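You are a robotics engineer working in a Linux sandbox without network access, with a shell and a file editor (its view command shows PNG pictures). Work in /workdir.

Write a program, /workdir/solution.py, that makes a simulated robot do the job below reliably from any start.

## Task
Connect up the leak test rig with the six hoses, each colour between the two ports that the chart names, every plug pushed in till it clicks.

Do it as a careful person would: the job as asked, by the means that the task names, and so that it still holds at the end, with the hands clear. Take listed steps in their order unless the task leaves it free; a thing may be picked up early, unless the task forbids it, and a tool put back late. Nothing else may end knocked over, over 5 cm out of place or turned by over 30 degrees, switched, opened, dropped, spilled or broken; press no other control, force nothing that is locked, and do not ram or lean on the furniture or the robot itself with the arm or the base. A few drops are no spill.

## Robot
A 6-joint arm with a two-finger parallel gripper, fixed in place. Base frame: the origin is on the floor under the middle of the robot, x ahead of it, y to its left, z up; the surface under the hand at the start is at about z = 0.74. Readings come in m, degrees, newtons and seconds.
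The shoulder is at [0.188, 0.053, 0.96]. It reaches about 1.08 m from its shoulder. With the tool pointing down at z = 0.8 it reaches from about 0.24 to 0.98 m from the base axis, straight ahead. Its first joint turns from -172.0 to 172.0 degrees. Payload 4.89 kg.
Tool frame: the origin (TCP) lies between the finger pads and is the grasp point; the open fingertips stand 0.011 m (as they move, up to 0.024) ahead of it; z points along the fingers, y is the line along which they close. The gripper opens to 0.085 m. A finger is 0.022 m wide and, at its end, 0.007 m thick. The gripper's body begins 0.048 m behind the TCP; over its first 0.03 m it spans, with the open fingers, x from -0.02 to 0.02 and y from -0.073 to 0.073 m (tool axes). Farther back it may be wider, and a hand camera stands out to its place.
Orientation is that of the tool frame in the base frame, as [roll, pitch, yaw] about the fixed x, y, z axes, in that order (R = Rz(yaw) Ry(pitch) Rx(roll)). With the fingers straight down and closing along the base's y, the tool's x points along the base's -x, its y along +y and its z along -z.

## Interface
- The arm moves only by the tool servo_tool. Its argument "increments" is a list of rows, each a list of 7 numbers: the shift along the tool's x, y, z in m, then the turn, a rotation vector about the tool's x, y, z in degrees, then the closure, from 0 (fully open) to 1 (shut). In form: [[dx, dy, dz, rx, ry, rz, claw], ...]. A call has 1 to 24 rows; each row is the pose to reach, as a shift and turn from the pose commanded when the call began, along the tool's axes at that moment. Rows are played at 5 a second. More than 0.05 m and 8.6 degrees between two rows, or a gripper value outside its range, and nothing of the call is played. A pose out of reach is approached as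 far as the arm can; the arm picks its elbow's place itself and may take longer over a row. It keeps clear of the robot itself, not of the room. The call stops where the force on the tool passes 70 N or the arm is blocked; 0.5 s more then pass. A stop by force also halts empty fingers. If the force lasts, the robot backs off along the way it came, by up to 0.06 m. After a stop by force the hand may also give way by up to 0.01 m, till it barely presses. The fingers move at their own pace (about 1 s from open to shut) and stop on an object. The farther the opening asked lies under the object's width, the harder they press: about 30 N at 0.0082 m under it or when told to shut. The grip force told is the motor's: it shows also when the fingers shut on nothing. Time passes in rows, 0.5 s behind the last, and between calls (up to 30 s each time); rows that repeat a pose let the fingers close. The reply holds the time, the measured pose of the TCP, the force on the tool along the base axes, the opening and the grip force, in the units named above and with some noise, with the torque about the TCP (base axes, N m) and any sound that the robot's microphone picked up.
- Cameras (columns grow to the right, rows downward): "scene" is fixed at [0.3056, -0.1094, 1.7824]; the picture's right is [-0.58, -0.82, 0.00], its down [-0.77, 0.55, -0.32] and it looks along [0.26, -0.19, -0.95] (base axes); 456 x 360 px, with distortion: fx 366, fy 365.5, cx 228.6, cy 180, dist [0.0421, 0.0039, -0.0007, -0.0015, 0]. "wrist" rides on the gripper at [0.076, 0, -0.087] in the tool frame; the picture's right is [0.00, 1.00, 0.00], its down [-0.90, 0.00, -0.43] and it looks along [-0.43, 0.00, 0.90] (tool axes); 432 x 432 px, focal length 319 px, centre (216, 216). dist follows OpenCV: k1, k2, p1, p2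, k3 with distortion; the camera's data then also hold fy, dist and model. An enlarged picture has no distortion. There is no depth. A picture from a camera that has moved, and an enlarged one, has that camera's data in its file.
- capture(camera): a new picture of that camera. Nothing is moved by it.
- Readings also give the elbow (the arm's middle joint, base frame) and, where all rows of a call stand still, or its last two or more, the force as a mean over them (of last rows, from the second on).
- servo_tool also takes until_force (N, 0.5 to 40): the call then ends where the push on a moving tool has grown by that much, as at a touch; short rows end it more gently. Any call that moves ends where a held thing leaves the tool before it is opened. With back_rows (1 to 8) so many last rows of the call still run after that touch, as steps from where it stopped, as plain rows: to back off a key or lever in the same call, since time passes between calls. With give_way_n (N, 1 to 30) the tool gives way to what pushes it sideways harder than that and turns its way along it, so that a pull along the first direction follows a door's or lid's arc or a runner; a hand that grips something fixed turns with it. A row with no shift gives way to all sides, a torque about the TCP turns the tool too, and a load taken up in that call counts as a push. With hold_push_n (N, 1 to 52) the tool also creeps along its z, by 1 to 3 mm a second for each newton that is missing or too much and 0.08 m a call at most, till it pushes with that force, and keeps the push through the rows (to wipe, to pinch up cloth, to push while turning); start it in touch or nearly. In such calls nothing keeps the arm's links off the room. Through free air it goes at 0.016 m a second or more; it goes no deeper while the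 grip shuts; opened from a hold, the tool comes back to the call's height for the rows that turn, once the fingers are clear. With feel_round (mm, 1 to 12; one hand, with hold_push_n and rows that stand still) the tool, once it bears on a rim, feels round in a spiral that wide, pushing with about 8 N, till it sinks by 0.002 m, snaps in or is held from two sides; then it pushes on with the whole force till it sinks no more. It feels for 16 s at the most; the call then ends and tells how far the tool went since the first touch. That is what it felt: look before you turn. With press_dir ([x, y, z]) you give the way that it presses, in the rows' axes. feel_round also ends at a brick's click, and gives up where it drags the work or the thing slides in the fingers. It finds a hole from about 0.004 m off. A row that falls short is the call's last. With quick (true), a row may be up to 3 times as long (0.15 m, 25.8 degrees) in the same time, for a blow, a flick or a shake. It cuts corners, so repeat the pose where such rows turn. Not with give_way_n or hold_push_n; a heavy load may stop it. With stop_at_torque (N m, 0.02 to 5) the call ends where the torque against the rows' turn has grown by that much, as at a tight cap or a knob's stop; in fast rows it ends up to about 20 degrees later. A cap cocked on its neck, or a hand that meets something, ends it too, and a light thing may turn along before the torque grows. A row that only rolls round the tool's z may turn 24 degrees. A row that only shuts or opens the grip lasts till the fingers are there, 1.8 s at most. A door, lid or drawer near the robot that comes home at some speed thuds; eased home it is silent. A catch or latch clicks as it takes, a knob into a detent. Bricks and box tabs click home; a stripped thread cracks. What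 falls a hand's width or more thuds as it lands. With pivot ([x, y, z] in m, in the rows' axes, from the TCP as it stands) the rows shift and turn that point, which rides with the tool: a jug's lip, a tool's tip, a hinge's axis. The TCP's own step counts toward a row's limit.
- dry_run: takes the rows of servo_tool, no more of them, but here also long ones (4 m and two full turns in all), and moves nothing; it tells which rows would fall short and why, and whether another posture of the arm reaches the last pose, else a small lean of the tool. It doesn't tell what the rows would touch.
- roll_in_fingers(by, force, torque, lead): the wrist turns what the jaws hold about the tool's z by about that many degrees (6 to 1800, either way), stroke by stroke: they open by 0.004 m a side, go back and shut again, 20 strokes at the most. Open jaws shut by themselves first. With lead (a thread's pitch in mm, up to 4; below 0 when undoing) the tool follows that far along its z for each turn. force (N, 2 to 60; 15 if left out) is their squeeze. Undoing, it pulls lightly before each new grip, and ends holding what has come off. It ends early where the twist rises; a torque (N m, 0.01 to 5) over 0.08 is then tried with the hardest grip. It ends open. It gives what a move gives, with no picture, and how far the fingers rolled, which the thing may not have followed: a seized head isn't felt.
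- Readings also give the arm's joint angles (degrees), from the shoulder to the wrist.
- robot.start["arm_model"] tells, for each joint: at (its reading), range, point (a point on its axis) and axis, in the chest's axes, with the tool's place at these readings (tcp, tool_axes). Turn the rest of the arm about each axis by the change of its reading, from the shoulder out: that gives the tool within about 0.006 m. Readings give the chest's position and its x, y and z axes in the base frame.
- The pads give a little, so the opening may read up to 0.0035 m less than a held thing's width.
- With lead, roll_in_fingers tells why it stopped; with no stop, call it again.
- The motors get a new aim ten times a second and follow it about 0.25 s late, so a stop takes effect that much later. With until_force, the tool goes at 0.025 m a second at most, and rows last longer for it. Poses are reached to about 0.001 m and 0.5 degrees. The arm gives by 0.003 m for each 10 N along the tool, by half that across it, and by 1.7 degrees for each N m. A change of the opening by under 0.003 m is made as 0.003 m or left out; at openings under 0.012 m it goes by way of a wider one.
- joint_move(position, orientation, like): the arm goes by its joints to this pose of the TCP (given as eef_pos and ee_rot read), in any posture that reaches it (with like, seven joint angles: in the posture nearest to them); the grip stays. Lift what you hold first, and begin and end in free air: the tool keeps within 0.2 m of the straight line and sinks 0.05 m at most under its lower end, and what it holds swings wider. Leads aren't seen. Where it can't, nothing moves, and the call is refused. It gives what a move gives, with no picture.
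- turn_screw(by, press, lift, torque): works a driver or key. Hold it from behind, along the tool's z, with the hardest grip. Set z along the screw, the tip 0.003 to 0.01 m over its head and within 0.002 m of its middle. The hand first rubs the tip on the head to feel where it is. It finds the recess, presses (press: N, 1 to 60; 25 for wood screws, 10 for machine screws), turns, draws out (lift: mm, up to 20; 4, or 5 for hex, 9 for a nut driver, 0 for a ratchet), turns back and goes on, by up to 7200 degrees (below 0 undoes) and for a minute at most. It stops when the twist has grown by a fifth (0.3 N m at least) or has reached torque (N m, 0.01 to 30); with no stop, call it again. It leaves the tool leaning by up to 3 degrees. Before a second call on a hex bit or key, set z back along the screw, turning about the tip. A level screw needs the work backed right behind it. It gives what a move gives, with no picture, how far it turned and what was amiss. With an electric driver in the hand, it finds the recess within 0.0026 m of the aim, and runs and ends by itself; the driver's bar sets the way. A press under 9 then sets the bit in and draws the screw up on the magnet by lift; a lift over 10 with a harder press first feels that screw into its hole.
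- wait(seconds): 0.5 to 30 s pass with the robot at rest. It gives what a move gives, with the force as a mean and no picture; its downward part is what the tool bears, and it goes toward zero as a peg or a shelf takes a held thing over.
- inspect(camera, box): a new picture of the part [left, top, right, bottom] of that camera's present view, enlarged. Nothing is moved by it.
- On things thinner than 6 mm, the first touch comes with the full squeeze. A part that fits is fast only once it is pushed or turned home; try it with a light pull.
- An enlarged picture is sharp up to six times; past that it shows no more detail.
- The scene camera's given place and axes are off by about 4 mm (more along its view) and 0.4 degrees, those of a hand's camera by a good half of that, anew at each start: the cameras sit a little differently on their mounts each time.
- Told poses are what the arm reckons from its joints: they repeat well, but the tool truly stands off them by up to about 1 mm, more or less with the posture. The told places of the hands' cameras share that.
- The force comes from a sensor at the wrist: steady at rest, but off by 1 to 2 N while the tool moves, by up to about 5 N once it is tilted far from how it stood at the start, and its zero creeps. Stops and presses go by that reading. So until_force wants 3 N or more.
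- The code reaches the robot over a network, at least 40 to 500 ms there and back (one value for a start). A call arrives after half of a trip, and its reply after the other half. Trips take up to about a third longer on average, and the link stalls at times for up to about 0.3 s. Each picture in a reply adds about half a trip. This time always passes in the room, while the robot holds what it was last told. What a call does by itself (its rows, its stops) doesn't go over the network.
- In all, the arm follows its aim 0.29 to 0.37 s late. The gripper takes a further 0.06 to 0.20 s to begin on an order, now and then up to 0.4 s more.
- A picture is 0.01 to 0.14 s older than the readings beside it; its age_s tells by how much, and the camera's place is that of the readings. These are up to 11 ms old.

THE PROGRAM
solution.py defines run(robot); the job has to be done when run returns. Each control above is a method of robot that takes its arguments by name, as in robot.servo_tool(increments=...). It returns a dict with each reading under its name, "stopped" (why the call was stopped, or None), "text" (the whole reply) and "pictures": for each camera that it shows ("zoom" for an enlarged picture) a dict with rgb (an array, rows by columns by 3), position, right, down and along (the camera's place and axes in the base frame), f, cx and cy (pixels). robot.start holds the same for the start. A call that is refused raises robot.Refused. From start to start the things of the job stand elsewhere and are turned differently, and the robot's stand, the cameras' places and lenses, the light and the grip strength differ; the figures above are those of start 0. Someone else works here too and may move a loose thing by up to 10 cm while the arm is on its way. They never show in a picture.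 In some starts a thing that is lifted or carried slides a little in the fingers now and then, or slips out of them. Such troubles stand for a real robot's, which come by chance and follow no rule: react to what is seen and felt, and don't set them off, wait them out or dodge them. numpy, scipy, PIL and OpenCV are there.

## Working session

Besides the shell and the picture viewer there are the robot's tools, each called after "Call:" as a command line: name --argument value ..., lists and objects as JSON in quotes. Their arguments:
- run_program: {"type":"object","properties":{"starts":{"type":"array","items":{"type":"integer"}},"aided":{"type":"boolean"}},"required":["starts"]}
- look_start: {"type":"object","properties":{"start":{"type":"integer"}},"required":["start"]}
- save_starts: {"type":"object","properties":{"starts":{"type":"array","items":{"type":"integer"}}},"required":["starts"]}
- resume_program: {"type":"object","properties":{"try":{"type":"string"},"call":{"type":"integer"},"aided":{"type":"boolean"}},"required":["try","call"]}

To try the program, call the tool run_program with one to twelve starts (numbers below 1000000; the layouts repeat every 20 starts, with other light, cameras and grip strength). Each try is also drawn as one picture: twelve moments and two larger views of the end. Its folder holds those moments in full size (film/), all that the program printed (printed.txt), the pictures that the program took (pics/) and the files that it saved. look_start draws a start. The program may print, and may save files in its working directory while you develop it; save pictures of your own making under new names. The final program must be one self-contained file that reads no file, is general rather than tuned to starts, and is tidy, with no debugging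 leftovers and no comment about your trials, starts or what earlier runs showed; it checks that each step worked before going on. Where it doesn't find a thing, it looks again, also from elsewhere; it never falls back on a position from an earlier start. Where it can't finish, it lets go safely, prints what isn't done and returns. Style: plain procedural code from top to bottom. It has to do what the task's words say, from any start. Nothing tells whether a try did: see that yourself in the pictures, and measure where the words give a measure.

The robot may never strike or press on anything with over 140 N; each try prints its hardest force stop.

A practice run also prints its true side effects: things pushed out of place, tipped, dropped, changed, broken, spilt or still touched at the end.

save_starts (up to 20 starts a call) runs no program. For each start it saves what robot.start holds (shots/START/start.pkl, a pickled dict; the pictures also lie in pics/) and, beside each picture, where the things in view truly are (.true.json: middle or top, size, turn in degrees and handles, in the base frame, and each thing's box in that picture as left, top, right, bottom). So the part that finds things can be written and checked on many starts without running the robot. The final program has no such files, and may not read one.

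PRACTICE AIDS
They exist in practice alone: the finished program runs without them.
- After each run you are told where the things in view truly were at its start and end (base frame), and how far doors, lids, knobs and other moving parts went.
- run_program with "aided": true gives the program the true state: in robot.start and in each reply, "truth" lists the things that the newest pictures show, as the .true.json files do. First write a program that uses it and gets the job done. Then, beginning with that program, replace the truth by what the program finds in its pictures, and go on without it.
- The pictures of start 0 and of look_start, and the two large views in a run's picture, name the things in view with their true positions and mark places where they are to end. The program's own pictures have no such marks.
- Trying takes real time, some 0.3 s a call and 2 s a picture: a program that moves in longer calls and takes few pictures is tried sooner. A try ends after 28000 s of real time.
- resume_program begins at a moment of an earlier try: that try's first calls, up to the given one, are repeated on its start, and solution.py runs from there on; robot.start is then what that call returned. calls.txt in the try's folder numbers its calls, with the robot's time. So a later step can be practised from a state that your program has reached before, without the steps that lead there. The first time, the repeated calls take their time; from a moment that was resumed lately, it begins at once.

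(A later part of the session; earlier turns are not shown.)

```bash
mkdir -p /workdir/dev; cd /workdir; cat > dev/base.py <<'EOF'
import numpy as np, cv2, pickle, time
from scipy.spatial.transform import Rotation as Rot

def rot_of(r): return Rot.from_euler('xyz', r['ee_rot'], degrees=True).as_matrix()
def tool_R(yaw, pitch=0.0):
    """fingers down, tool -x (camera's look) along heading yaw; pitch tilts fingers toward heading"""
    return (Rot.from_euler('z', yaw, degrees=True)*Rot.from_euler('y', -pitch, degrees=True)).as_matrix() @ np.diag([-1.,1,-1])
class Arm:
    def __init__(s, robot):
        s.robot=robot; s.r=robot.start; s.p=np.array(s.r['eef_pos']); s.R=rot_of(s.r); s.claw=0.0
    def move(s, p, R=None, claw=None, step=0.04, astep=8.0, hold=1, **kw):
        R = s.R if R is None else R
        claw = s.claw if claw is None else claw
        d=s.R.T@(np.array(p)-s.p); rv=Rot.from_matrix(s.R.T@R).as_rotvec(degrees=True)
        n=max(1,int(np.ceil(max(np.linalg.norm(d)/step,np.linalg.norm(rv)/astep))))
        if n+hold>24:
            mid=s.p+(np.array(p)-s.p)/2; Rm=s.R@Rot.from_rotvec(rv/2,degrees=True).as_matrix()
            s.move(mid,Rm,claw,step,astep,0,**kw); return s.move(p,R,claw,step,astep,hold,**kw)
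        rows=[[*map(float,d*min(k,n)/n),*map(float,rv*min(k,n)/n),float(claw)] for k in range(1,n+1+hold)]
        s.r=s.robot.servo_tool(increments=rows,**kw); s.claw=claw
        if s.r['stopped']: s.p=np.array(s.r['eef_pos']); s.R=rot_of(s.r)
        else: s.p=np.array(p,float); s.R=R
        return s.r
EOF
cat dev/base.py > solution.py; cat >> solution.py <<'EOF'
def run(robot):
    a=Arm(robot); out=[]
    t=time.time()
    r=a.move([0.52,-0.25,1.0],tool_R(0)); print(r['text'],r['pictures'].keys(),time.time()-t); out.append(r)
    for y in [-0.05,-0.25,-0.42]:
        r=a.move([0.60,y,0.84],tool_R(0,30)); print(r['text'],time.time()-t); out.append(r)
        r=robot.capture(camera='wrist'); print(r['text'],time.time()-t);out.append(r)
        r=robot.inspect(camera='wrist',box=[108,108,324,324]); print(r['text'],time.time()-t);out.append(r)
    print({k:v for k,v in r['pictures']['zoom'].items() if k!='rgb'}, r['pictures']['zoom']['rgb'].shape)
    r=a.move([0.68,-0.315,0.82],tool_R(23,0)); out.append(r)
    r=robot.inspect(camera='wrist',box=[108,108,324,324]); out.append(r)
    r=robot.inspect(camera='scene',box=[150,80,300,230]); out.append(r)
    r=a.move([0.6,-0.315,0.95],tool_R(0,0),claw=0.75); out.append(r)
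    print(r['text'])
    pickle.dump(out,open('out.pkl','wb'))
EOF
```

```text
(no output)
```

Call:
run_program --starts '[0]' --aided true

```text
start 0: the program ran to its end; ended at 17 s after 14 calls; force stops 0; side effects: none; picture: runs/003_start0/film.png
truly, at the start (base frame, m): red hose middle [0.57, -0.072, 0.744]; red hose plug middle [0.662, -0.011, 0.747], turned -73.0 degrees; red hose plug middle [0.681, -0.072, 0.747], turned -73.0 degrees; yellow hose middle [0.568, -0.357, 0.744]; yellow hose plug middle [0.653, -0.286, 0.747], turned -67.0 degrees; yellow hose plug middle [0.678, -0.344, 0.747], turned -67.0 degrees; blue hose middle [0.549, 0.024, 0.744]; blue hose plug middle [0.624, 0.105, 0.747], turned -60.0 degrees; blue hose plug middle [0.656, 0.05, 0.747], turned -60.0 degrees; green hose middle [0.504, -0.162, 0.744]; green hose plug middle [0.613, -0.176, 0.747], turned -114.0 degrees; green hose plug middle [0.587, -0.234, 0.747], turned -114.0 degrees; orange hose middle [0.51, -0.62, 0.744]; orange hose plug middle [0.587, -0.541, 0.747], turned -61.0 degrees; orange hose plug middle [0.617, -0.597, 0.747], turned -61.0 degrees; black hose middle [0.58, -0.486, 0.744]
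truly, at the end (base frame, m): red hose middle [0.57, -0.072, 0.744]; red hose plug middle [0.662, -0.011, 0.747], turned -73.0 degrees; red hose plug middle [0.681, -0.072, 0.747], turned -73.0 degrees; yellow hose middle [0.568, -0.357, 0.744]; yellow hose plug middle [0.653, -0.286, 0.747], turned -67.0 degrees; yellow hose plug middle [0.678, -0.344, 0.747], turned -67.0 degrees; blue hose middle [0.549, 0.024, 0.744]; blue hose plug middle [0.624, 0.105, 0.747], turned -60.0 degrees; blue hose plug middle [0.656, 0.05, 0.747], turned -60.0 degrees; green hose middle [0.504, -0.162, 0.744]; green hose plug middle [0.613, -0.176, 0.747], turned -114.0 degrees; green hose plug middle [0.587, -0.234, 0.747], turned -114.0 degrees; orange hose middle [0.51, -0.62, 0.744]; orange hose plug middle [0.587, -0.541, 0.747], turned -61.0 degrees; orange hose plug middle [0.617, -0.597, 0.747], turned -61.0 degrees; black hose middle [0.58, -0.486, 0.744]
1.1, 90.1, -43.3]
elbow: [0.0939, -0.0231, 1.383]
joints allow a turn about the tool's z of: [210.0, -130.0]
chest position: [0.0, 0.0001, 0.96]
chest axes: [[1.0, 0.0001, 0.0], [-0.0001, 1.0, 0.0], [0.0, 0.0, 1.0]] dict_keys([]) 0.8353271484375
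time_s: 4.8
eef_pos: [0.6001, -0.0501, 0.8403]
ee_rot: [-179.9, 30.0, -179.8]
wrist_force: [1.6, 1.2, 0.4]
torque: [-0.13, 0.18, -0.08]
opening: 0.0853
grip_force: 0.1
joint angles: [-25.4, 20.1, 0.0, 134.9, 182.6, 77.6, -22.4]
elbow: [0.195, -0.0558, 1.359]
joints allow a turn about the tool's z of: [190.0, -150.0]
chest position: [0.0, 0.0001, 0.96]
chest axes: [[1.0, 0.0, 0.0], [0.0, 1.0, 0.0], [0.0, 0.0, 1.0]] 1.7574851512908936
taken 2.623535633087158
2.00 times; it has an f, cx and cy of its own 3.1844029426574707
time_s: 7.8
eef_pos: [0.5998, -0.2508, 0.8405]
ee_rot: [-180.0, 30.0, -179.8]
wrist_force: [1.5, 1.1, -0.1]
torque: [-0.12, 0.17, -0.1]
opening: 0.0853
grip_force: 0.1
joint angles: [-46.9, 24.0, 0.0, 124.7, 170.1, 68.5, -42.9]
elbow: [0.183, -0.121, 1.348]
joints allow a turn about the tool's z of: [210.0, -130.0]
chest position: [0.0, 0.0001, 0.96]
chest axes: [[1.0, -0.0001, 0.0], [0.0001, 1.0, 0.0], [0.0, 0.0, 1.0]] 4.071679592132568
taken 5.016584634780884
2.00 times; it has an f, cx and cy of its own 5.6103785037994385
time_s: 10.7
eef_pos: [0.5997, -0.4209, 0.84]
ee_rot: [180.0, 29.9, -179.8]
wrist_force: [1.5, 1.0, -0.2]
torque: [-0.11, 0.16, -0.07]
opening: 0.0853
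grip_force: 0.0
joint angles: [-58.2, 32.4, 0.0, 107.0, 156.1, 64.8, -54.6]
elbow: [0.1861, -0.19, 1.319]
joints allow a turn about the tool's z of: [230.0, -120.0]
chest position: [0.0, 0.0001, 0.96]
chest axes: [[1.0, -0.0001, 0.0], [0.0001, 1.0, 0.0], [0.0, 0.0, 1.0]] 6.439939260482788
taken 7.1617631912231445
2.00 times; it has an f, cx and cy of its own 7.750479459762573
{'position': array([ 0.4902, -0.4202,  0.8785]), 'right': array([-3.4e-03,  1.0e+00, -7.0e-04]), 'down': array([0.5667, 0.0025, 0.824 ]), 'along': array([ 0.824 ,  0.0023, -0.5667]), 'f': 637.9, 'cx': 216.0, 'cy': 216.0, 'age_s': 0.025} (432, 432, 3)
time_s: 16.5
eef_pos: [0.6, -0.3156, 0.95]
ee_rot: [179.9, 0.0, -180.0]
wrist_force: [-0.6, -0.3, -0.4]
torque: [0.03, -0.09, -0.02]
opening: 0.0215
grip_force: 0.1
joint angles: [-42.7, 21.3, 0.0, 93.3, 114.7, 89.9, -42.7]
elbow: [0.1781, -0.0999, 1.3559]
joints allow a turn about the tool's z of: [210.0, -130.0]
chest position: [0.0, 0.0001, 0.96]
chest axes: [[1.0, 0.0, 0.0], [0.0, 1.0, 0.0], [0.0, 0.0, 1.0]]
```

```bash
cd /workdir; ls -R runs/003_start0; cat runs/003_start0/calls.txt | cut -c1-200
cat > dev/mont.py <<'EOF'
import sys,cv2,numpy as np
def mont(ims,cols,out,size=None):
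    h=max(i.shape[0] for i in ims); w=max(i.shape[1] for i in ims)
    rows=(len(ims)+cols-1)//cols
    M=np.zeros((rows*h,cols*w,3),np.uint8)
    for k,i in enumerate(ims): M[k//cols*h:k//cols*h+i.shape[0],k%cols*w:k%cols*w+i.shape[1]]=i
    if size: M=cv2.resize(M,None,fx=size,fy=size,interpolation=cv2.INTER_AREA if size<1 else cv2.INTER_CUBIC)
    cv2.imwrite(out,M)
if __name__=='__main__':
    ims=[]
    for f in sys.argv[3:]:
        i=cv2.imread(f); cv2.putText(i,f.split('/')[-1][:-4],(3,14),0,0.5,(255,0,255),1); ims.append(i)
    mont(ims,int(sys.argv[2]),sys.argv[1])
EOF
python3 dev/mont.py pics/a.png 4 runs/003_start0/pics/0[0-9][1-9]*.png runs/003_start0/pics/010*.png
```

```text
runs/003_start0:
calls.txt
film
film.png
out.pkl
pics
printed.txt
solution.py

runs/003_start0/film:
00_0s.png
01_0s.png
02_5s.png
03_5s.png
04_5s.png
05_11s.png
06_11s.png
07_16s.png
08_16s.png
09_16s.png
10_17s.png
11_17s.png

runs/003_start0/pics:
000_scene.json
000_scene.png
000_wrist.json
000_wrist.png
003_wrist.json
003_wrist.png
005_zoom.json
005_zoom.png
007_wrist.json
007_wrist.png
008_zoom.json
008_zoom.png
011_wrist.json
011_wrist.png
012_zoom.json
012_zoom.png
014_zoom.json
014_zoom.png
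015_zoom.json
015_zoom.png
1 2.2 s servo_tool
2 4.8 s servo_tool
3 5.1 s capture
4 5.5 s inspect
5 7.8 s servo_tool
6 8.0 s capture
7 8.4 s inspect
8 10.7 s servo_tool
9 10.9 s capture
10 11.4 s inspect
11 13.8 s servo_tool
12 14.0 s inspect
13 14.4 s inspect
14 16.5 s servo_tool[ WARN:0@0.099] global loadsave.cpp:275 findDecoder imread_('runs/003_start0/pics/010*.png'): can't open/read file: check file path/integrity
Traceback (most recent call last):
  File "/workdir/dev/mont.py", line 13, in <module>
    mont(ims,int(sys.argv[2]),sys.argv[1])
    ~~~~^^^^^^^^^^^^^^^^^^^^^^^^^^^^^^^^^^
  File "/workdir/dev/mont.py", line 3, in mont
    h=max(i.shape[0] for i in ims); w=max(i.shape[1] for i in ims)
  File "/workdir/dev/mont.py", line 3, in <genexpr>
    h=max(i.shape[0] for i in ims); w=max(i.shape[1] for i in ims)
          ^^^^^^^
AttributeError: 'NoneType' object has no attribute 'shape'
```

View /workdir/pics/a.png

```text
The path /workdir/pics/a.png does not exist. Please provide a valid path.
```

```bash
cd /workdir; python3 dev/mont.py pics/a.png 4 runs/003_start0/pics/0[0-9][1-9]*.png
```

```text
(no output)
```

View /workdir/pics/a.png

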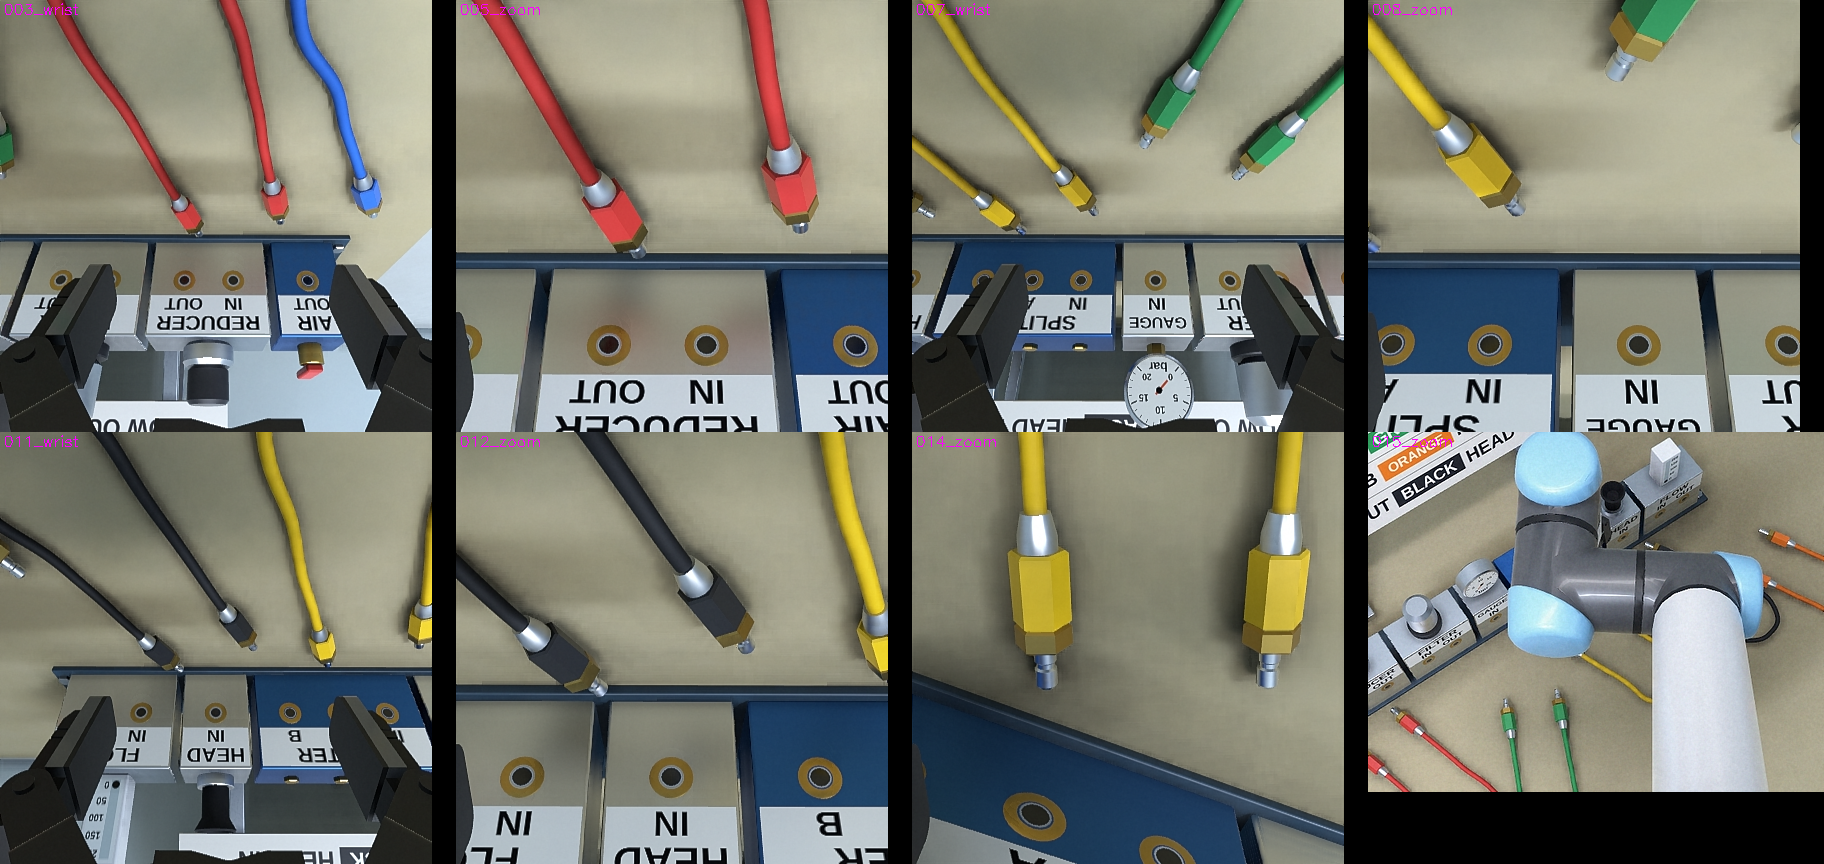

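```bash
cd /workdir; cat > dev/m1.py <<'EOF'
import pickle,numpy as np,cv2
out=pickle.load(open('runs/003_start0/out.pkl','rb'))
P=[p for r in out for p in r['pictures'].values()]
print([(p['f'],p['position']) for p in P])
def ray(p,u,v): 
    d=p['along']+p['right']*(u-p['cx'])/p['f']+p['down']*(v-p['cy'])/p['f']; return d/np.linalg.norm(d)
def rings(p):
    hsv=cv2.cvtColor(p['rgb'],cv2.COLOR_RGB2HSV)
    m=((hsv[...,0]>12)&(hsv[...,0]<28)&(hsv[...,1]>110)&(hsv[...,2]>80)).astype(np.uint8)
    cs,h=cv2.findContours(m,cv2.RETR_CCOMP,cv2.CHAIN_APPROX_NONE)
    o=[]
    for c,hh in zip(cs,h[0]):
        if hh[3]<0 and hh[2]>=0 and len(c)>30:
            e=cv2.fitEllipse(c)
            if e[1][1]<80 and e[1][0]>0.6*e[1][1]: o.append(e)
    return o
def tri(L):
    A=sum(np.eye(3)-np.outer(d,d) for o,d in L); b=sum((np.eye(3)-np.outer(d,d))@o for o,d in L); return np.linalg.solve(A,b)
R=[[ (e,ray(p,*e[0])) for e in rings(p)] for p in P]
for p,r in zip(P,R): print([np.round([*e[0],*e[1]],1).tolist() for e,d in r])
A=min(R[6],key=lambda x:x[0][0][0]); 
B=min(R[2],key=lambda x:abs(x[0][0][0]-120))
X=tri([(P[6]['position'],A[1]),(P[2]['position'],B[1])]); print(X)
for p,r in zip(P[:7],R):
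    print([np.round(p['position']+d*(X[0]-p['position'][0])/d[0],4).tolist() for e,d in r])
    print([round(e[1][1]/p['f']*((X[0]-p['position'][0])/d[0])*(d@p['along']),4) for e,d in r])
p=P[6]
for uv in [(127,82),(127,120),(130,190),(131,213),(133,255),(97,150),(160,150),(122,240),(145,240)]:
    d=ray(p,*uv); q=p['position']+d*(0.747-p['position'][2])/d[2]; print(uv,q.round(4), ((q[:2]-[0.678,-0.344])@np.array([[np.cos(.401),-np.sin(.401)],[np.sin(.401),np.cos(.401)]])).round(4))
cv2.imwrite('pics/a.png',cv2.resize(p['rgb'][40:300,40:240,::-1],None,fx=4,fy=4,interpolation=cv2.INTER_CUBIC))
EOF
python3 dev/m1.py
```

```text
[(318.9, array([ 0.4905, -0.0497,  0.8783])), (637.9, array([ 0.4905, -0.0497,  0.8783])), (318.9, array([ 0.4904, -0.2499,  0.8787])), (637.9, array([ 0.4904, -0.2497,  0.8786])), (318.9, array([ 0.4901, -0.4203,  0.8784])), (637.9, array([ 0.4902, -0.4202,  0.8785])), (637.9, array([ 0.6096, -0.344 ,  0.9078])), (878.8, array([ 0.3056, -0.1094,  1.7824]))]
[[307.1, 280.4, 16.2, 20.0], [232.7, 280.2, 18.7, 20.8], [183.9, 280.0, 18.6, 20.9]]
[[398.9, 345.5, 35.7, 43.6], [249.9, 344.9, 39.2, 42.7], [152.5, 344.6, 39.1, 43.5], [344.3, 208.5, 22.7, 36.2]]
[[317.4, 280.4, 17.6, 21.9], [243.0, 280.1, 18.5, 20.7], [168.7, 280.0, 17.7, 19.8], [87.6, 213.2, 24.5, 37.7], [164.7, 191.9, 25.2, 41.7]]
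[[121.5, 344.7, 37.5, 42.3], [270.2, 344.9, 38.7, 42.9]]
[[289.7, 280.6, 16.9, 20.3], [215.2, 280.3, 18.7, 20.6], [140.6, 280.2, 17.9, 20.3], [2.8, 120.4, 8.0, 13.1]]
[[363.7, 345.4, 36.8, 43.2], [214.8, 344.9, 39.0, 42.7], [65.7, 344.5, 37.6, 44.1], [119.9, 237.7, 27.5, 36.0]]
[[122.2, 384.5, 41.6, 63.3]]
[]
[ 0.7062179  -0.33466014  0.75732048]
[[0.7062, 0.0167, 0.7866], [0.7062, -0.0369, 0.7865], [0.7062, -0.0721, 0.7865]]
[np.float64(0.0144), np.float64(0.015), np.float64(0.0151)]
[[0.7062, 0.017, 0.7867], [0.7062, -0.0367, 0.7866], [0.7062, -0.0718, 0.7866], [0.7062, 0.0041, 0.7264]]
[np.float64(0.0157), np.float64(0.0154), np.float64(0.0157), np.float64(0.015)]
[[0.7062, -0.176, 0.7866], [0.7062, -0.2297, 0.7865], [0.7062, -0.2834, 0.7865], [0.7062, -0.3552, 0.7279], [0.7062, -0.2937, 0.7053]]
[np.float64(0.0158), np.float64(0.015), np.float64(0.0143), np.float64(0.0311), np.float64(0.0361)]
[[0.7062, -0.2831, 0.7867], [0.7062, -0.2295, 0.7867]]
[np.float64(0.0152), np.float64(0.0155)]
[[0.7062, -0.3664, 0.7862], [0.7062, -0.4202, 0.7861], [0.7062, -0.474, 0.7861], [0.7062, -0.6398, 0.6105]]
[np.float64(0.0146), np.float64(0.0149), np.float64(0.0147), np.float64(0.0135)]
[[0.7062, -0.3663, 0.7865], [0.7062, -0.42, 0.7864], [0.7062, -0.4738, 0.7864], [0.7062, -0.4581, 0.7406]]
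[np.float64(0.0156), np.float64(0.0154), np.float64(0.0159), np.float64(0.0144)]
[[0.7062, -0.3261, 0.795]]
[np.float64(0.0142)]
(127, 82) [ 0.6547 -0.3499  0.747 ] [-0.0237  0.0037]
(127, 120) [ 0.6641 -0.3465  0.747 ] [-0.0137  0.0031]
(130, 190) [ 0.6825 -0.3391  0.747 ] [0.0061 0.0028]
(131, 213) [ 0.689  -0.3364  0.747 ] [0.0131 0.0027]
(133, 255) [ 0.7014 -0.3314  0.747 ] [0.0265 0.0025]
(97, 150) [ 0.6751 -0.3511  0.747 ] [-0.0055 -0.0054]
(160, 150) [ 0.6685 -0.3356  0.747 ] [-0.0055  0.0114]
(122, 240) [ 0.698  -0.3359  0.747 ] [ 0.0216 -0.0004]
(145, 240) [ 0.6954 -0.3299  0.747 ] [0.0216 0.0062]
```

View /workdir/runs/003_start0/film.png

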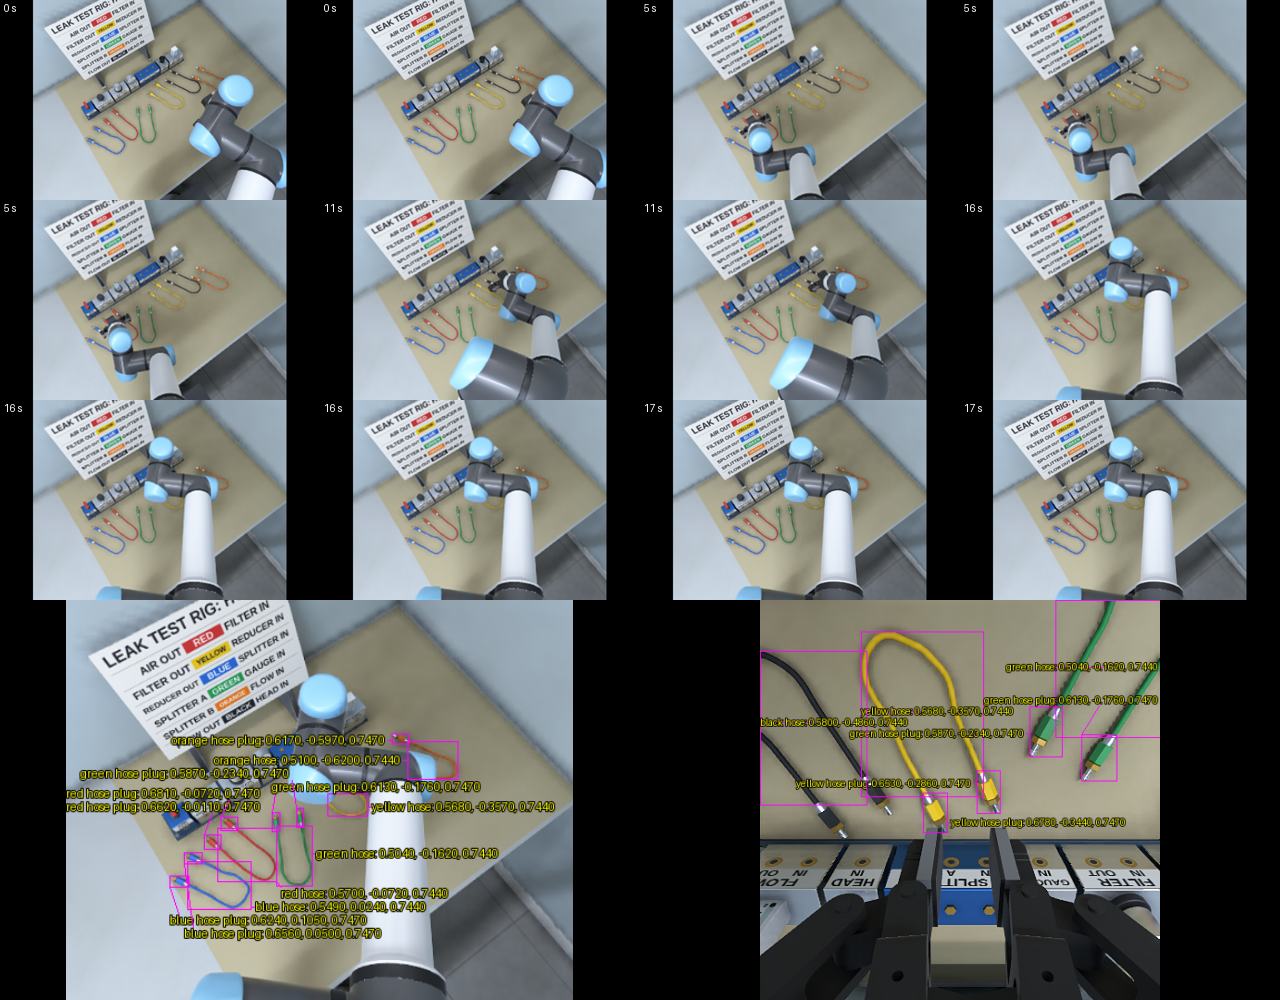

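```bash
cd /workdir; sed -i 's/^B=min.*/B=(0,ray(P[3],24.0,344.8))/; s/(P\[2\]\[.position.\],B\[1\])/(P[3]["position"],B[1])/' dev/m1.py; python3 dev/m1.py | sed -n 10,24p
```

```text
[ 0.71928927 -0.32307699  0.78064678]
[[0.7193, 0.0207, 0.781], [0.7193, -0.0361, 0.7809], [0.7193, -0.0735, 0.7809]]
[np.float64(0.0153), np.float64(0.0159), np.float64(0.016)]
[[0.7193, 0.021, 0.7811], [0.7193, -0.036, 0.781], [0.7193, -0.0732, 0.781], [0.7193, 0.0074, 0.7172]]
[np.float64(0.0167), np.float64(0.0163), np.float64(0.0166), np.float64(0.0159)]
[[0.7193, -0.1715, 0.781], [0.7193, -0.2285, 0.7809], [0.7193, -0.2854, 0.7809], [0.7193, -0.3615, 0.7188], [0.7193, -0.2963, 0.6947]]
[np.float64(0.0167), np.float64(0.0159), np.float64(0.0152), np.float64(0.0329), np.float64(0.0382)]
[[0.7193, -0.2851, 0.7811], [0.7193, -0.2282, 0.7811]]
[np.float64(0.0162), np.float64(0.0164)]
[[0.7193, -0.3631, 0.7807], [0.7193, -0.4202, 0.7805], [0.7193, -0.4773, 0.7805], [0.7193, -0.6531, 0.5943]]
[np.float64(0.0155), np.float64(0.0158), np.float64(0.0155), np.float64(0.0143)]
[[0.7193, -0.363, 0.7809], [0.7193, -0.42, 0.7808], [0.7193, -0.477, 0.7808], [0.7193, -0.4604, 0.7323]]
[np.float64(0.0165), np.float64(0.0164), np.float64(0.0169), np.float64(0.0153)]
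[[0.7193, -0.3237, 0.7797]]
[np.float64(0.0161)]
```

View /workdir/pics/a.png

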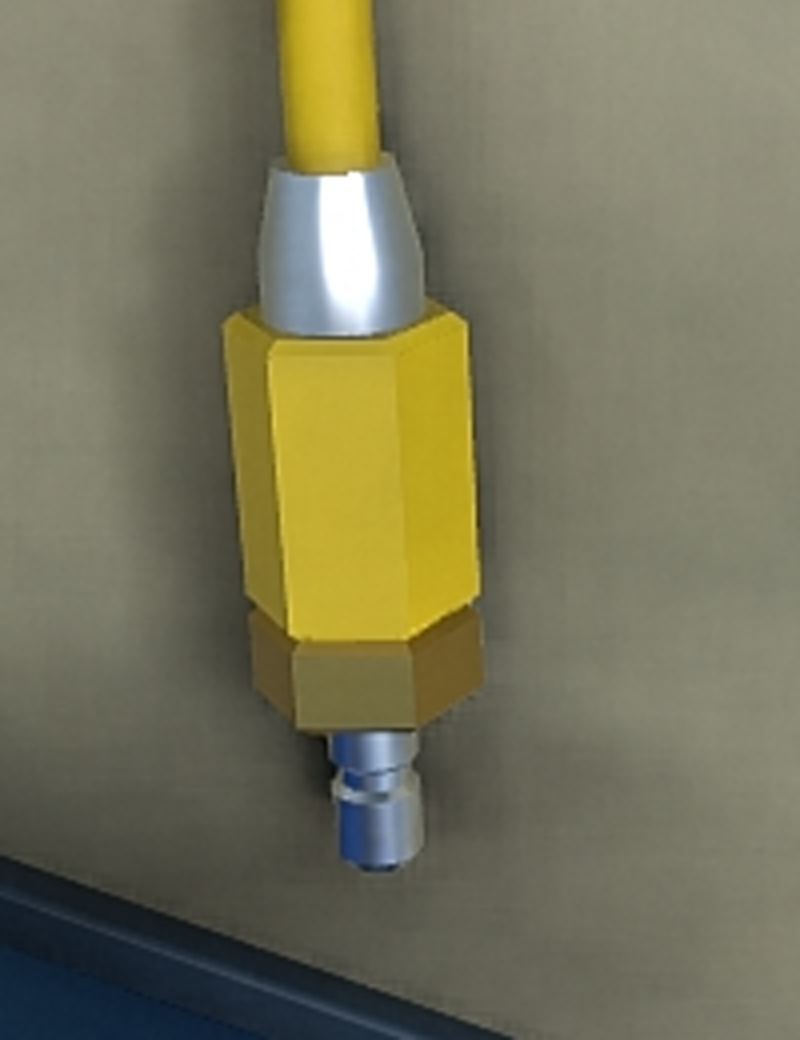

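```bash
cd /workdir; cat dev/base.py > solution.py; cat >> solution.py <<'EOF'
def brief(r): return {k:v for k,v in r.items() if k in('time_s','eef_pos','ee_rot','wrist_force','torque','opening','grip_force','stopped')}, [l for l in r['text'].split('\n') if not l.startswith(('time_s','eef','ee_rot','wrist_f','torque','opening','grip_f','joint','elbow','chest'))]
def run(robot):
    a=Arm(robot); out=[]
    def snap():
        out.append(robot.capture(camera='wrist')); out.append(robot.inspect(camera='wrist',box=[136,220,296,380]))
    # touch the table
    for c in (0.55,0.82):
        a.move([0.40,-0.3,0.78],tool_R(0),claw=c,hold=4)
        print(brief(a.move([0.40,-0.3,0.75],until_force=4,step=0.002,hold=0)))
        print(brief(robot.wait(seconds=0.5)))
        a.move([0.40,-0.3,0.80])
    h=np.radians(23); d=np.array([np.cos(h),np.sin(h),0]); g=np.array([0.678,-0.344,0.747])-0.005*d
    a.move(g+[0,0,0.07],tool_R(23),claw=0.6); snap()
    print(brief(a.move(g+[0,0,0.019],step=0.015,until_force=8))); snap()
    print(brief(a.move(a.p,claw=1.0,hold=0))); snap()
    print(brief(a.move(g+[0,0,0.08],step=0.02))); snap()
    print(brief(a.move([0.66,-0.172,0.83],tool_R(0),step=0.02))); snap()
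    print(brief(a.move([0.680,-0.172,0.80],step=0.01))); snap()
    print(brief(a.move([0.705,-0.172,0.80],step=0.002,until_force=6))); snap()
    out.append(robot.capture(camera='scene'))
    pickle.dump(out,open('out.pkl','wb'))
EOF
```

```text
(no output)
```

Call:
run_program --starts '[0]' --aided true

```text
start 0: the program ran to its end; ended at 39 s after 30 calls; force stops 0; side effects: yellow hose b is still touched; picture: runs/004_start0/film.png
truly, at the start (base frame, m): red hose middle [0.57, -0.072, 0.744]; red hose plug middle [0.662, -0.011, 0.747], turned -73.0 degrees; red hose plug middle [0.681, -0.072, 0.747], turned -73.0 degrees; yellow hose middle [0.568, -0.357, 0.744]; yellow hose plug middle [0.653, -0.286, 0.747], turned -67.0 degrees; yellow hose plug middle [0.678, -0.344, 0.747], turned -67.0 degrees; blue hose middle [0.549, 0.024, 0.744]; blue hose plug middle [0.624, 0.105, 0.747], turned -60.0 degrees; blue hose plug middle [0.656, 0.05, 0.747], turned -60.0 degrees; green hose middle [0.504, -0.162, 0.744]; green hose plug middle [0.613, -0.176, 0.747], turned -114.0 degrees; green hose plug middle [0.587, -0.234, 0.747], turned -114.0 degrees; orange hose middle [0.51, -0.62, 0.744]; orange hose plug middle [0.587, -0.541, 0.747], turned -61.0 degrees; orange hose plug middle [0.617, -0.597, 0.747], turned -61.0 degrees; black hose middle [0.58, -0.486, 0.744]
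truly, at the end (base frame, m): red hose middle [0.57, -0.072, 0.744]; red hose plug middle [0.662, -0.011, 0.747], turned -73.0 degrees; red hose plug middle [0.681, -0.072, 0.747], turned -73.0 degrees; yellow hose middle [0.584, -0.195, 0.769]; yellow hose plug middle [0.667, -0.247, 0.747], turned -123.0 degrees; yellow hose plug middle [0.696, -0.172, 0.781], turned -90.0 degrees; blue hose middle [0.549, 0.024, 0.744]; blue hose plug middle [0.624, 0.105, 0.747], turned -60.0 degrees; blue hose plug middle [0.656, 0.05, 0.747], turned -60.0 degrees; green hose middle [0.509, -0.144, 0.744]; green hose plug middle [0.61, -0.17, 0.747], turned -119.0 degrees; green hose plug middle [0.604, -0.188, 0.747], turned -104.0 degrees; orange hose middle [0.51, -0.62, 0.744]; orange hose plug middle [0.587, -0.541, 0.747], turned -61.0 degrees; orange hose plug middle [0.617, -0.597, 0.747], turned -61.0 degrees; black hose middle [0.58, -0.486, 0.744]
0], 'wrist_force': [0.0, 0.6, 0.1], 'torque': [-0.07, 0.0, 0.0], 'opening': 0.0385, 'grip_force': 0.2}, ['mean force: [-0.07, 0.43, 0.03]'])
({'stopped': "stopped in row 10: the force on the tool changed by as much as was asked; the commanded pose now lies on the row's line, as far along as the tool got", 'time_s': 13.8, 'eef_pos': [0.3999, -0.2999, 0.7643], 'ee_rot': [-179.9, 0.0, -180.0], 'wrist_force': [0.2, 0.1, 0.1], 'torque': [0.0, 0.0, 0.01], 'opening': 0.0152, 'grip_force': 0.1}, ["stopped in row 10: the force on the tool changed by as much as was asked; the commanded pose now lies on the row's line, as far along as the tool got"])
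({'stopped': None, 'time_s': 15.1, 'eef_pos': [0.3999, -0.3, 0.7643], 'ee_rot': [-179.8, 0.0, -180.0], 'wrist_force': [0.1, 0.2, -0.1], 'torque': [-0.02, 0.03, 0.01], 'opening': 0.0152, 'grip_force': 0.1}, ['mean force: [0.16, 0.21, -0.19]'])
({'stopped': None, 'time_s': 23.0, 'eef_pos': [0.6731, -0.3464, 0.7662], 'ee_rot': [179.7, -0.1, -157.3], 'wrist_force': [-0.3, 0.0, 0.1], 'torque': [-0.02, -0.02, 0.0], 'opening': 0.0345, 'grip_force': 0.0}, [])
({'stopped': None, 'time_s': 25.4, 'eef_pos': [0.6731, -0.3464, 0.7663], 'ee_rot': [179.7, -0.1, -157.3], 'wrist_force': [-0.5, 0.2, 0.1], 'torque': [-0.03, -0.07, 0.01], 'opening': 0.016, 'grip_force': 29.4}, ['mean force: [-0.4, 0.17, 0.09]'])
({'stopped': None, 'time_s': 28.1, 'eef_pos': [0.6735, -0.3468, 0.8276], 'ee_rot': [179.7, 0.0, -157.3], 'wrist_force': [-0.8, 0.1, -0.9], 'torque': [-0.03, -0.13, -0.03], 'opening': 0.016, 'grip_force': 29.5}, [])
({'stopped': None, 'time_s': 31.8, 'eef_pos': [0.66, -0.1721, 0.8304], 'ee_rot': [179.5, -0.1, 179.9], 'wrist_force': [-0.1, -0.1, -0.3], 'torque': [0.0, -0.05, 0.02], 'opening': 0.016, 'grip_force': 30.1}, [])
({'stopped': None, 'time_s': 34.6, 'eef_pos': [0.6798, -0.1729, 0.8006], 'ee_rot': [179.8, 0.2, 179.9], 'wrist_force': [-0.6, 0.0, -0.1], 'torque': [-0.07, -0.05, 0.03], 'opening': 0.016, 'grip_force': 30.0}, [])
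({'stopped': "stopped in row 9: the force on the tool changed by as much as was asked; the commanded pose now lies on the row's line, as far along as the tool got", 'time_s': 37.8, 'eef_pos': [0.6908, -0.1726, 0.7996], 'ee_rot': [179.8, -0.1, 179.8], 'wrist_force': [-1.1, -0.2, -2.2], 'torque': [-0.15, 0.04, -0.02], 'opening': 0.016, 'grip_force': 29.6}, ["stopped in row 9: the force on the tool changed by as much as was asked; the commanded pose now lies on the row's line, as far along as the tool got"])
```

```bash
cd /workdir; head -2 runs/004_start0/printed.txt | cut -c1-400; python3 dev/mont.py pics/a.png 4 $(ls runs/004_start0/pics/*.png | tail -n +3)
```

```text
({'stopped': "stopped in row 12: the force on the tool changed by as much as was asked; the commanded pose now lies on the row's line, as far along as the tool got", 'time_s': 6.3, 'eef_pos': [0.4002, -0.3003, 0.7629], 'ee_rot': [-179.9, 0.0, -180.0], 'wrist_force': [0.0, 0.4, 0.2], 'torque': [-0.05, -0.03, -0.01], 'opening': 0.0385, 'grip_force': 0.1}, ["stopped in row 12: the force on the tool c
({'stopped': None, 'time_s': 7.6, 'eef_pos': [0.4002, -0.3003, 0.7629], 'ee_rot': [-179.9, 0.0, -180.0], 'wrist_force': [0.0, 0.6, 0.1], 'torque': [-0.07, 0.0, 0.0], 'opening': 0.0385, 'grip_force': 0.2}, ['mean force: [-0.07, 0.43, 0.03]'])
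```

View /workdir/pics/a.png

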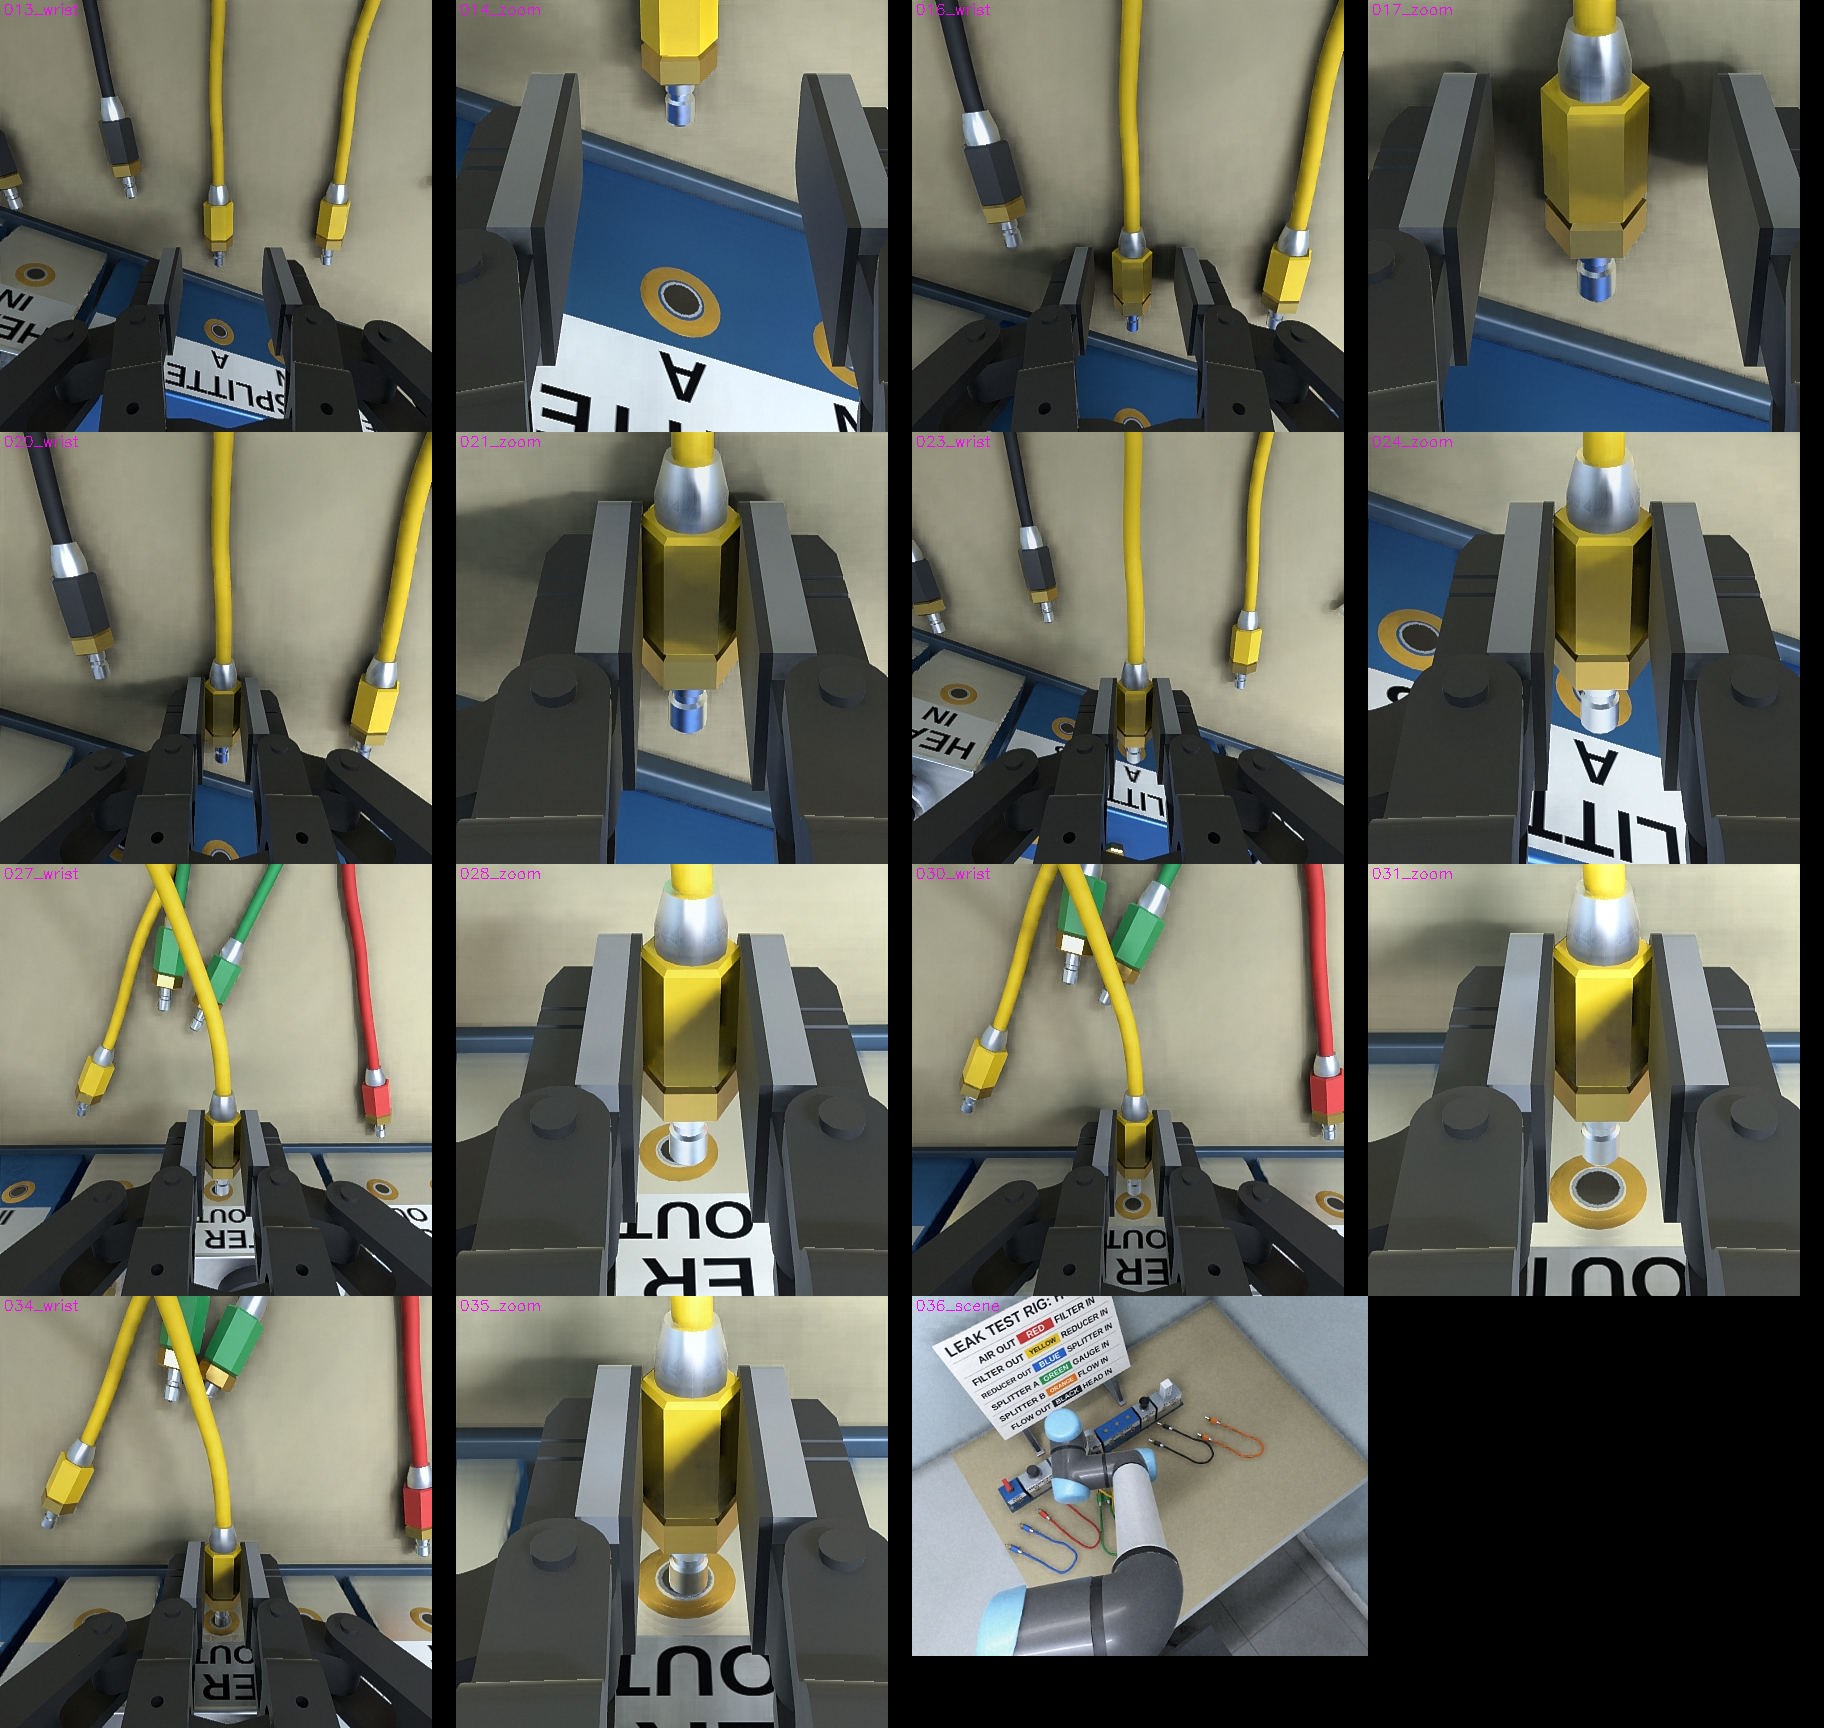

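```bash
cd /workdir; cat dev/base.py > solution.py; cat >> solution.py <<'EOF'
def brief(r): return ' '.join(str(r.get(k)) for k in('time_s','eef_pos','ee_rot','wrist_force','torque','opening','grip_force')), [l[:200] for l in r['text'].split('\n') if not l.startswith(('time_s','eef','ee_rot','wrist_f','torque','opening','grip_f','joint','elbow','chest'))], [k for k in r if k not in('stopped','text','time_s','eef_pos','ee_rot','wrist_force','torque','opening','grip_force','joint angles','elbow','chest position','chest axes','pictures','truth')]
def run(robot):
    a=Arm(robot); a.claw=1.0; out=[]
    def snap():
        r=robot.inspect(camera='wrist',box=[136,220,296,380]); out.append(r)
        print([(t['centre'],t['yaw'],t['tilt']) for t in r.get('truth',[]) if t['name']=='yellow hose plug'])
    p=a.p.copy()
    a.move(p+[-0.004,-0.0008,0])
    for k in range(12):
        print(brief(a.move(p+[0.002*k,-0.0008,0],step=0.002,hold=2)))
        if k%3==0: snap()
        if a.r['wrist_force'][0]<-40: break
    snap()
    pickle.dump(out,open('out.pkl','wb'))
EOF
tail -5 runs/004_start0/calls.txt
```

```text
26 35.2 s inspect
27 37.8 s servo_tool
28 38.1 s capture
29 38.5 s inspect
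30 38.9 s capture
```

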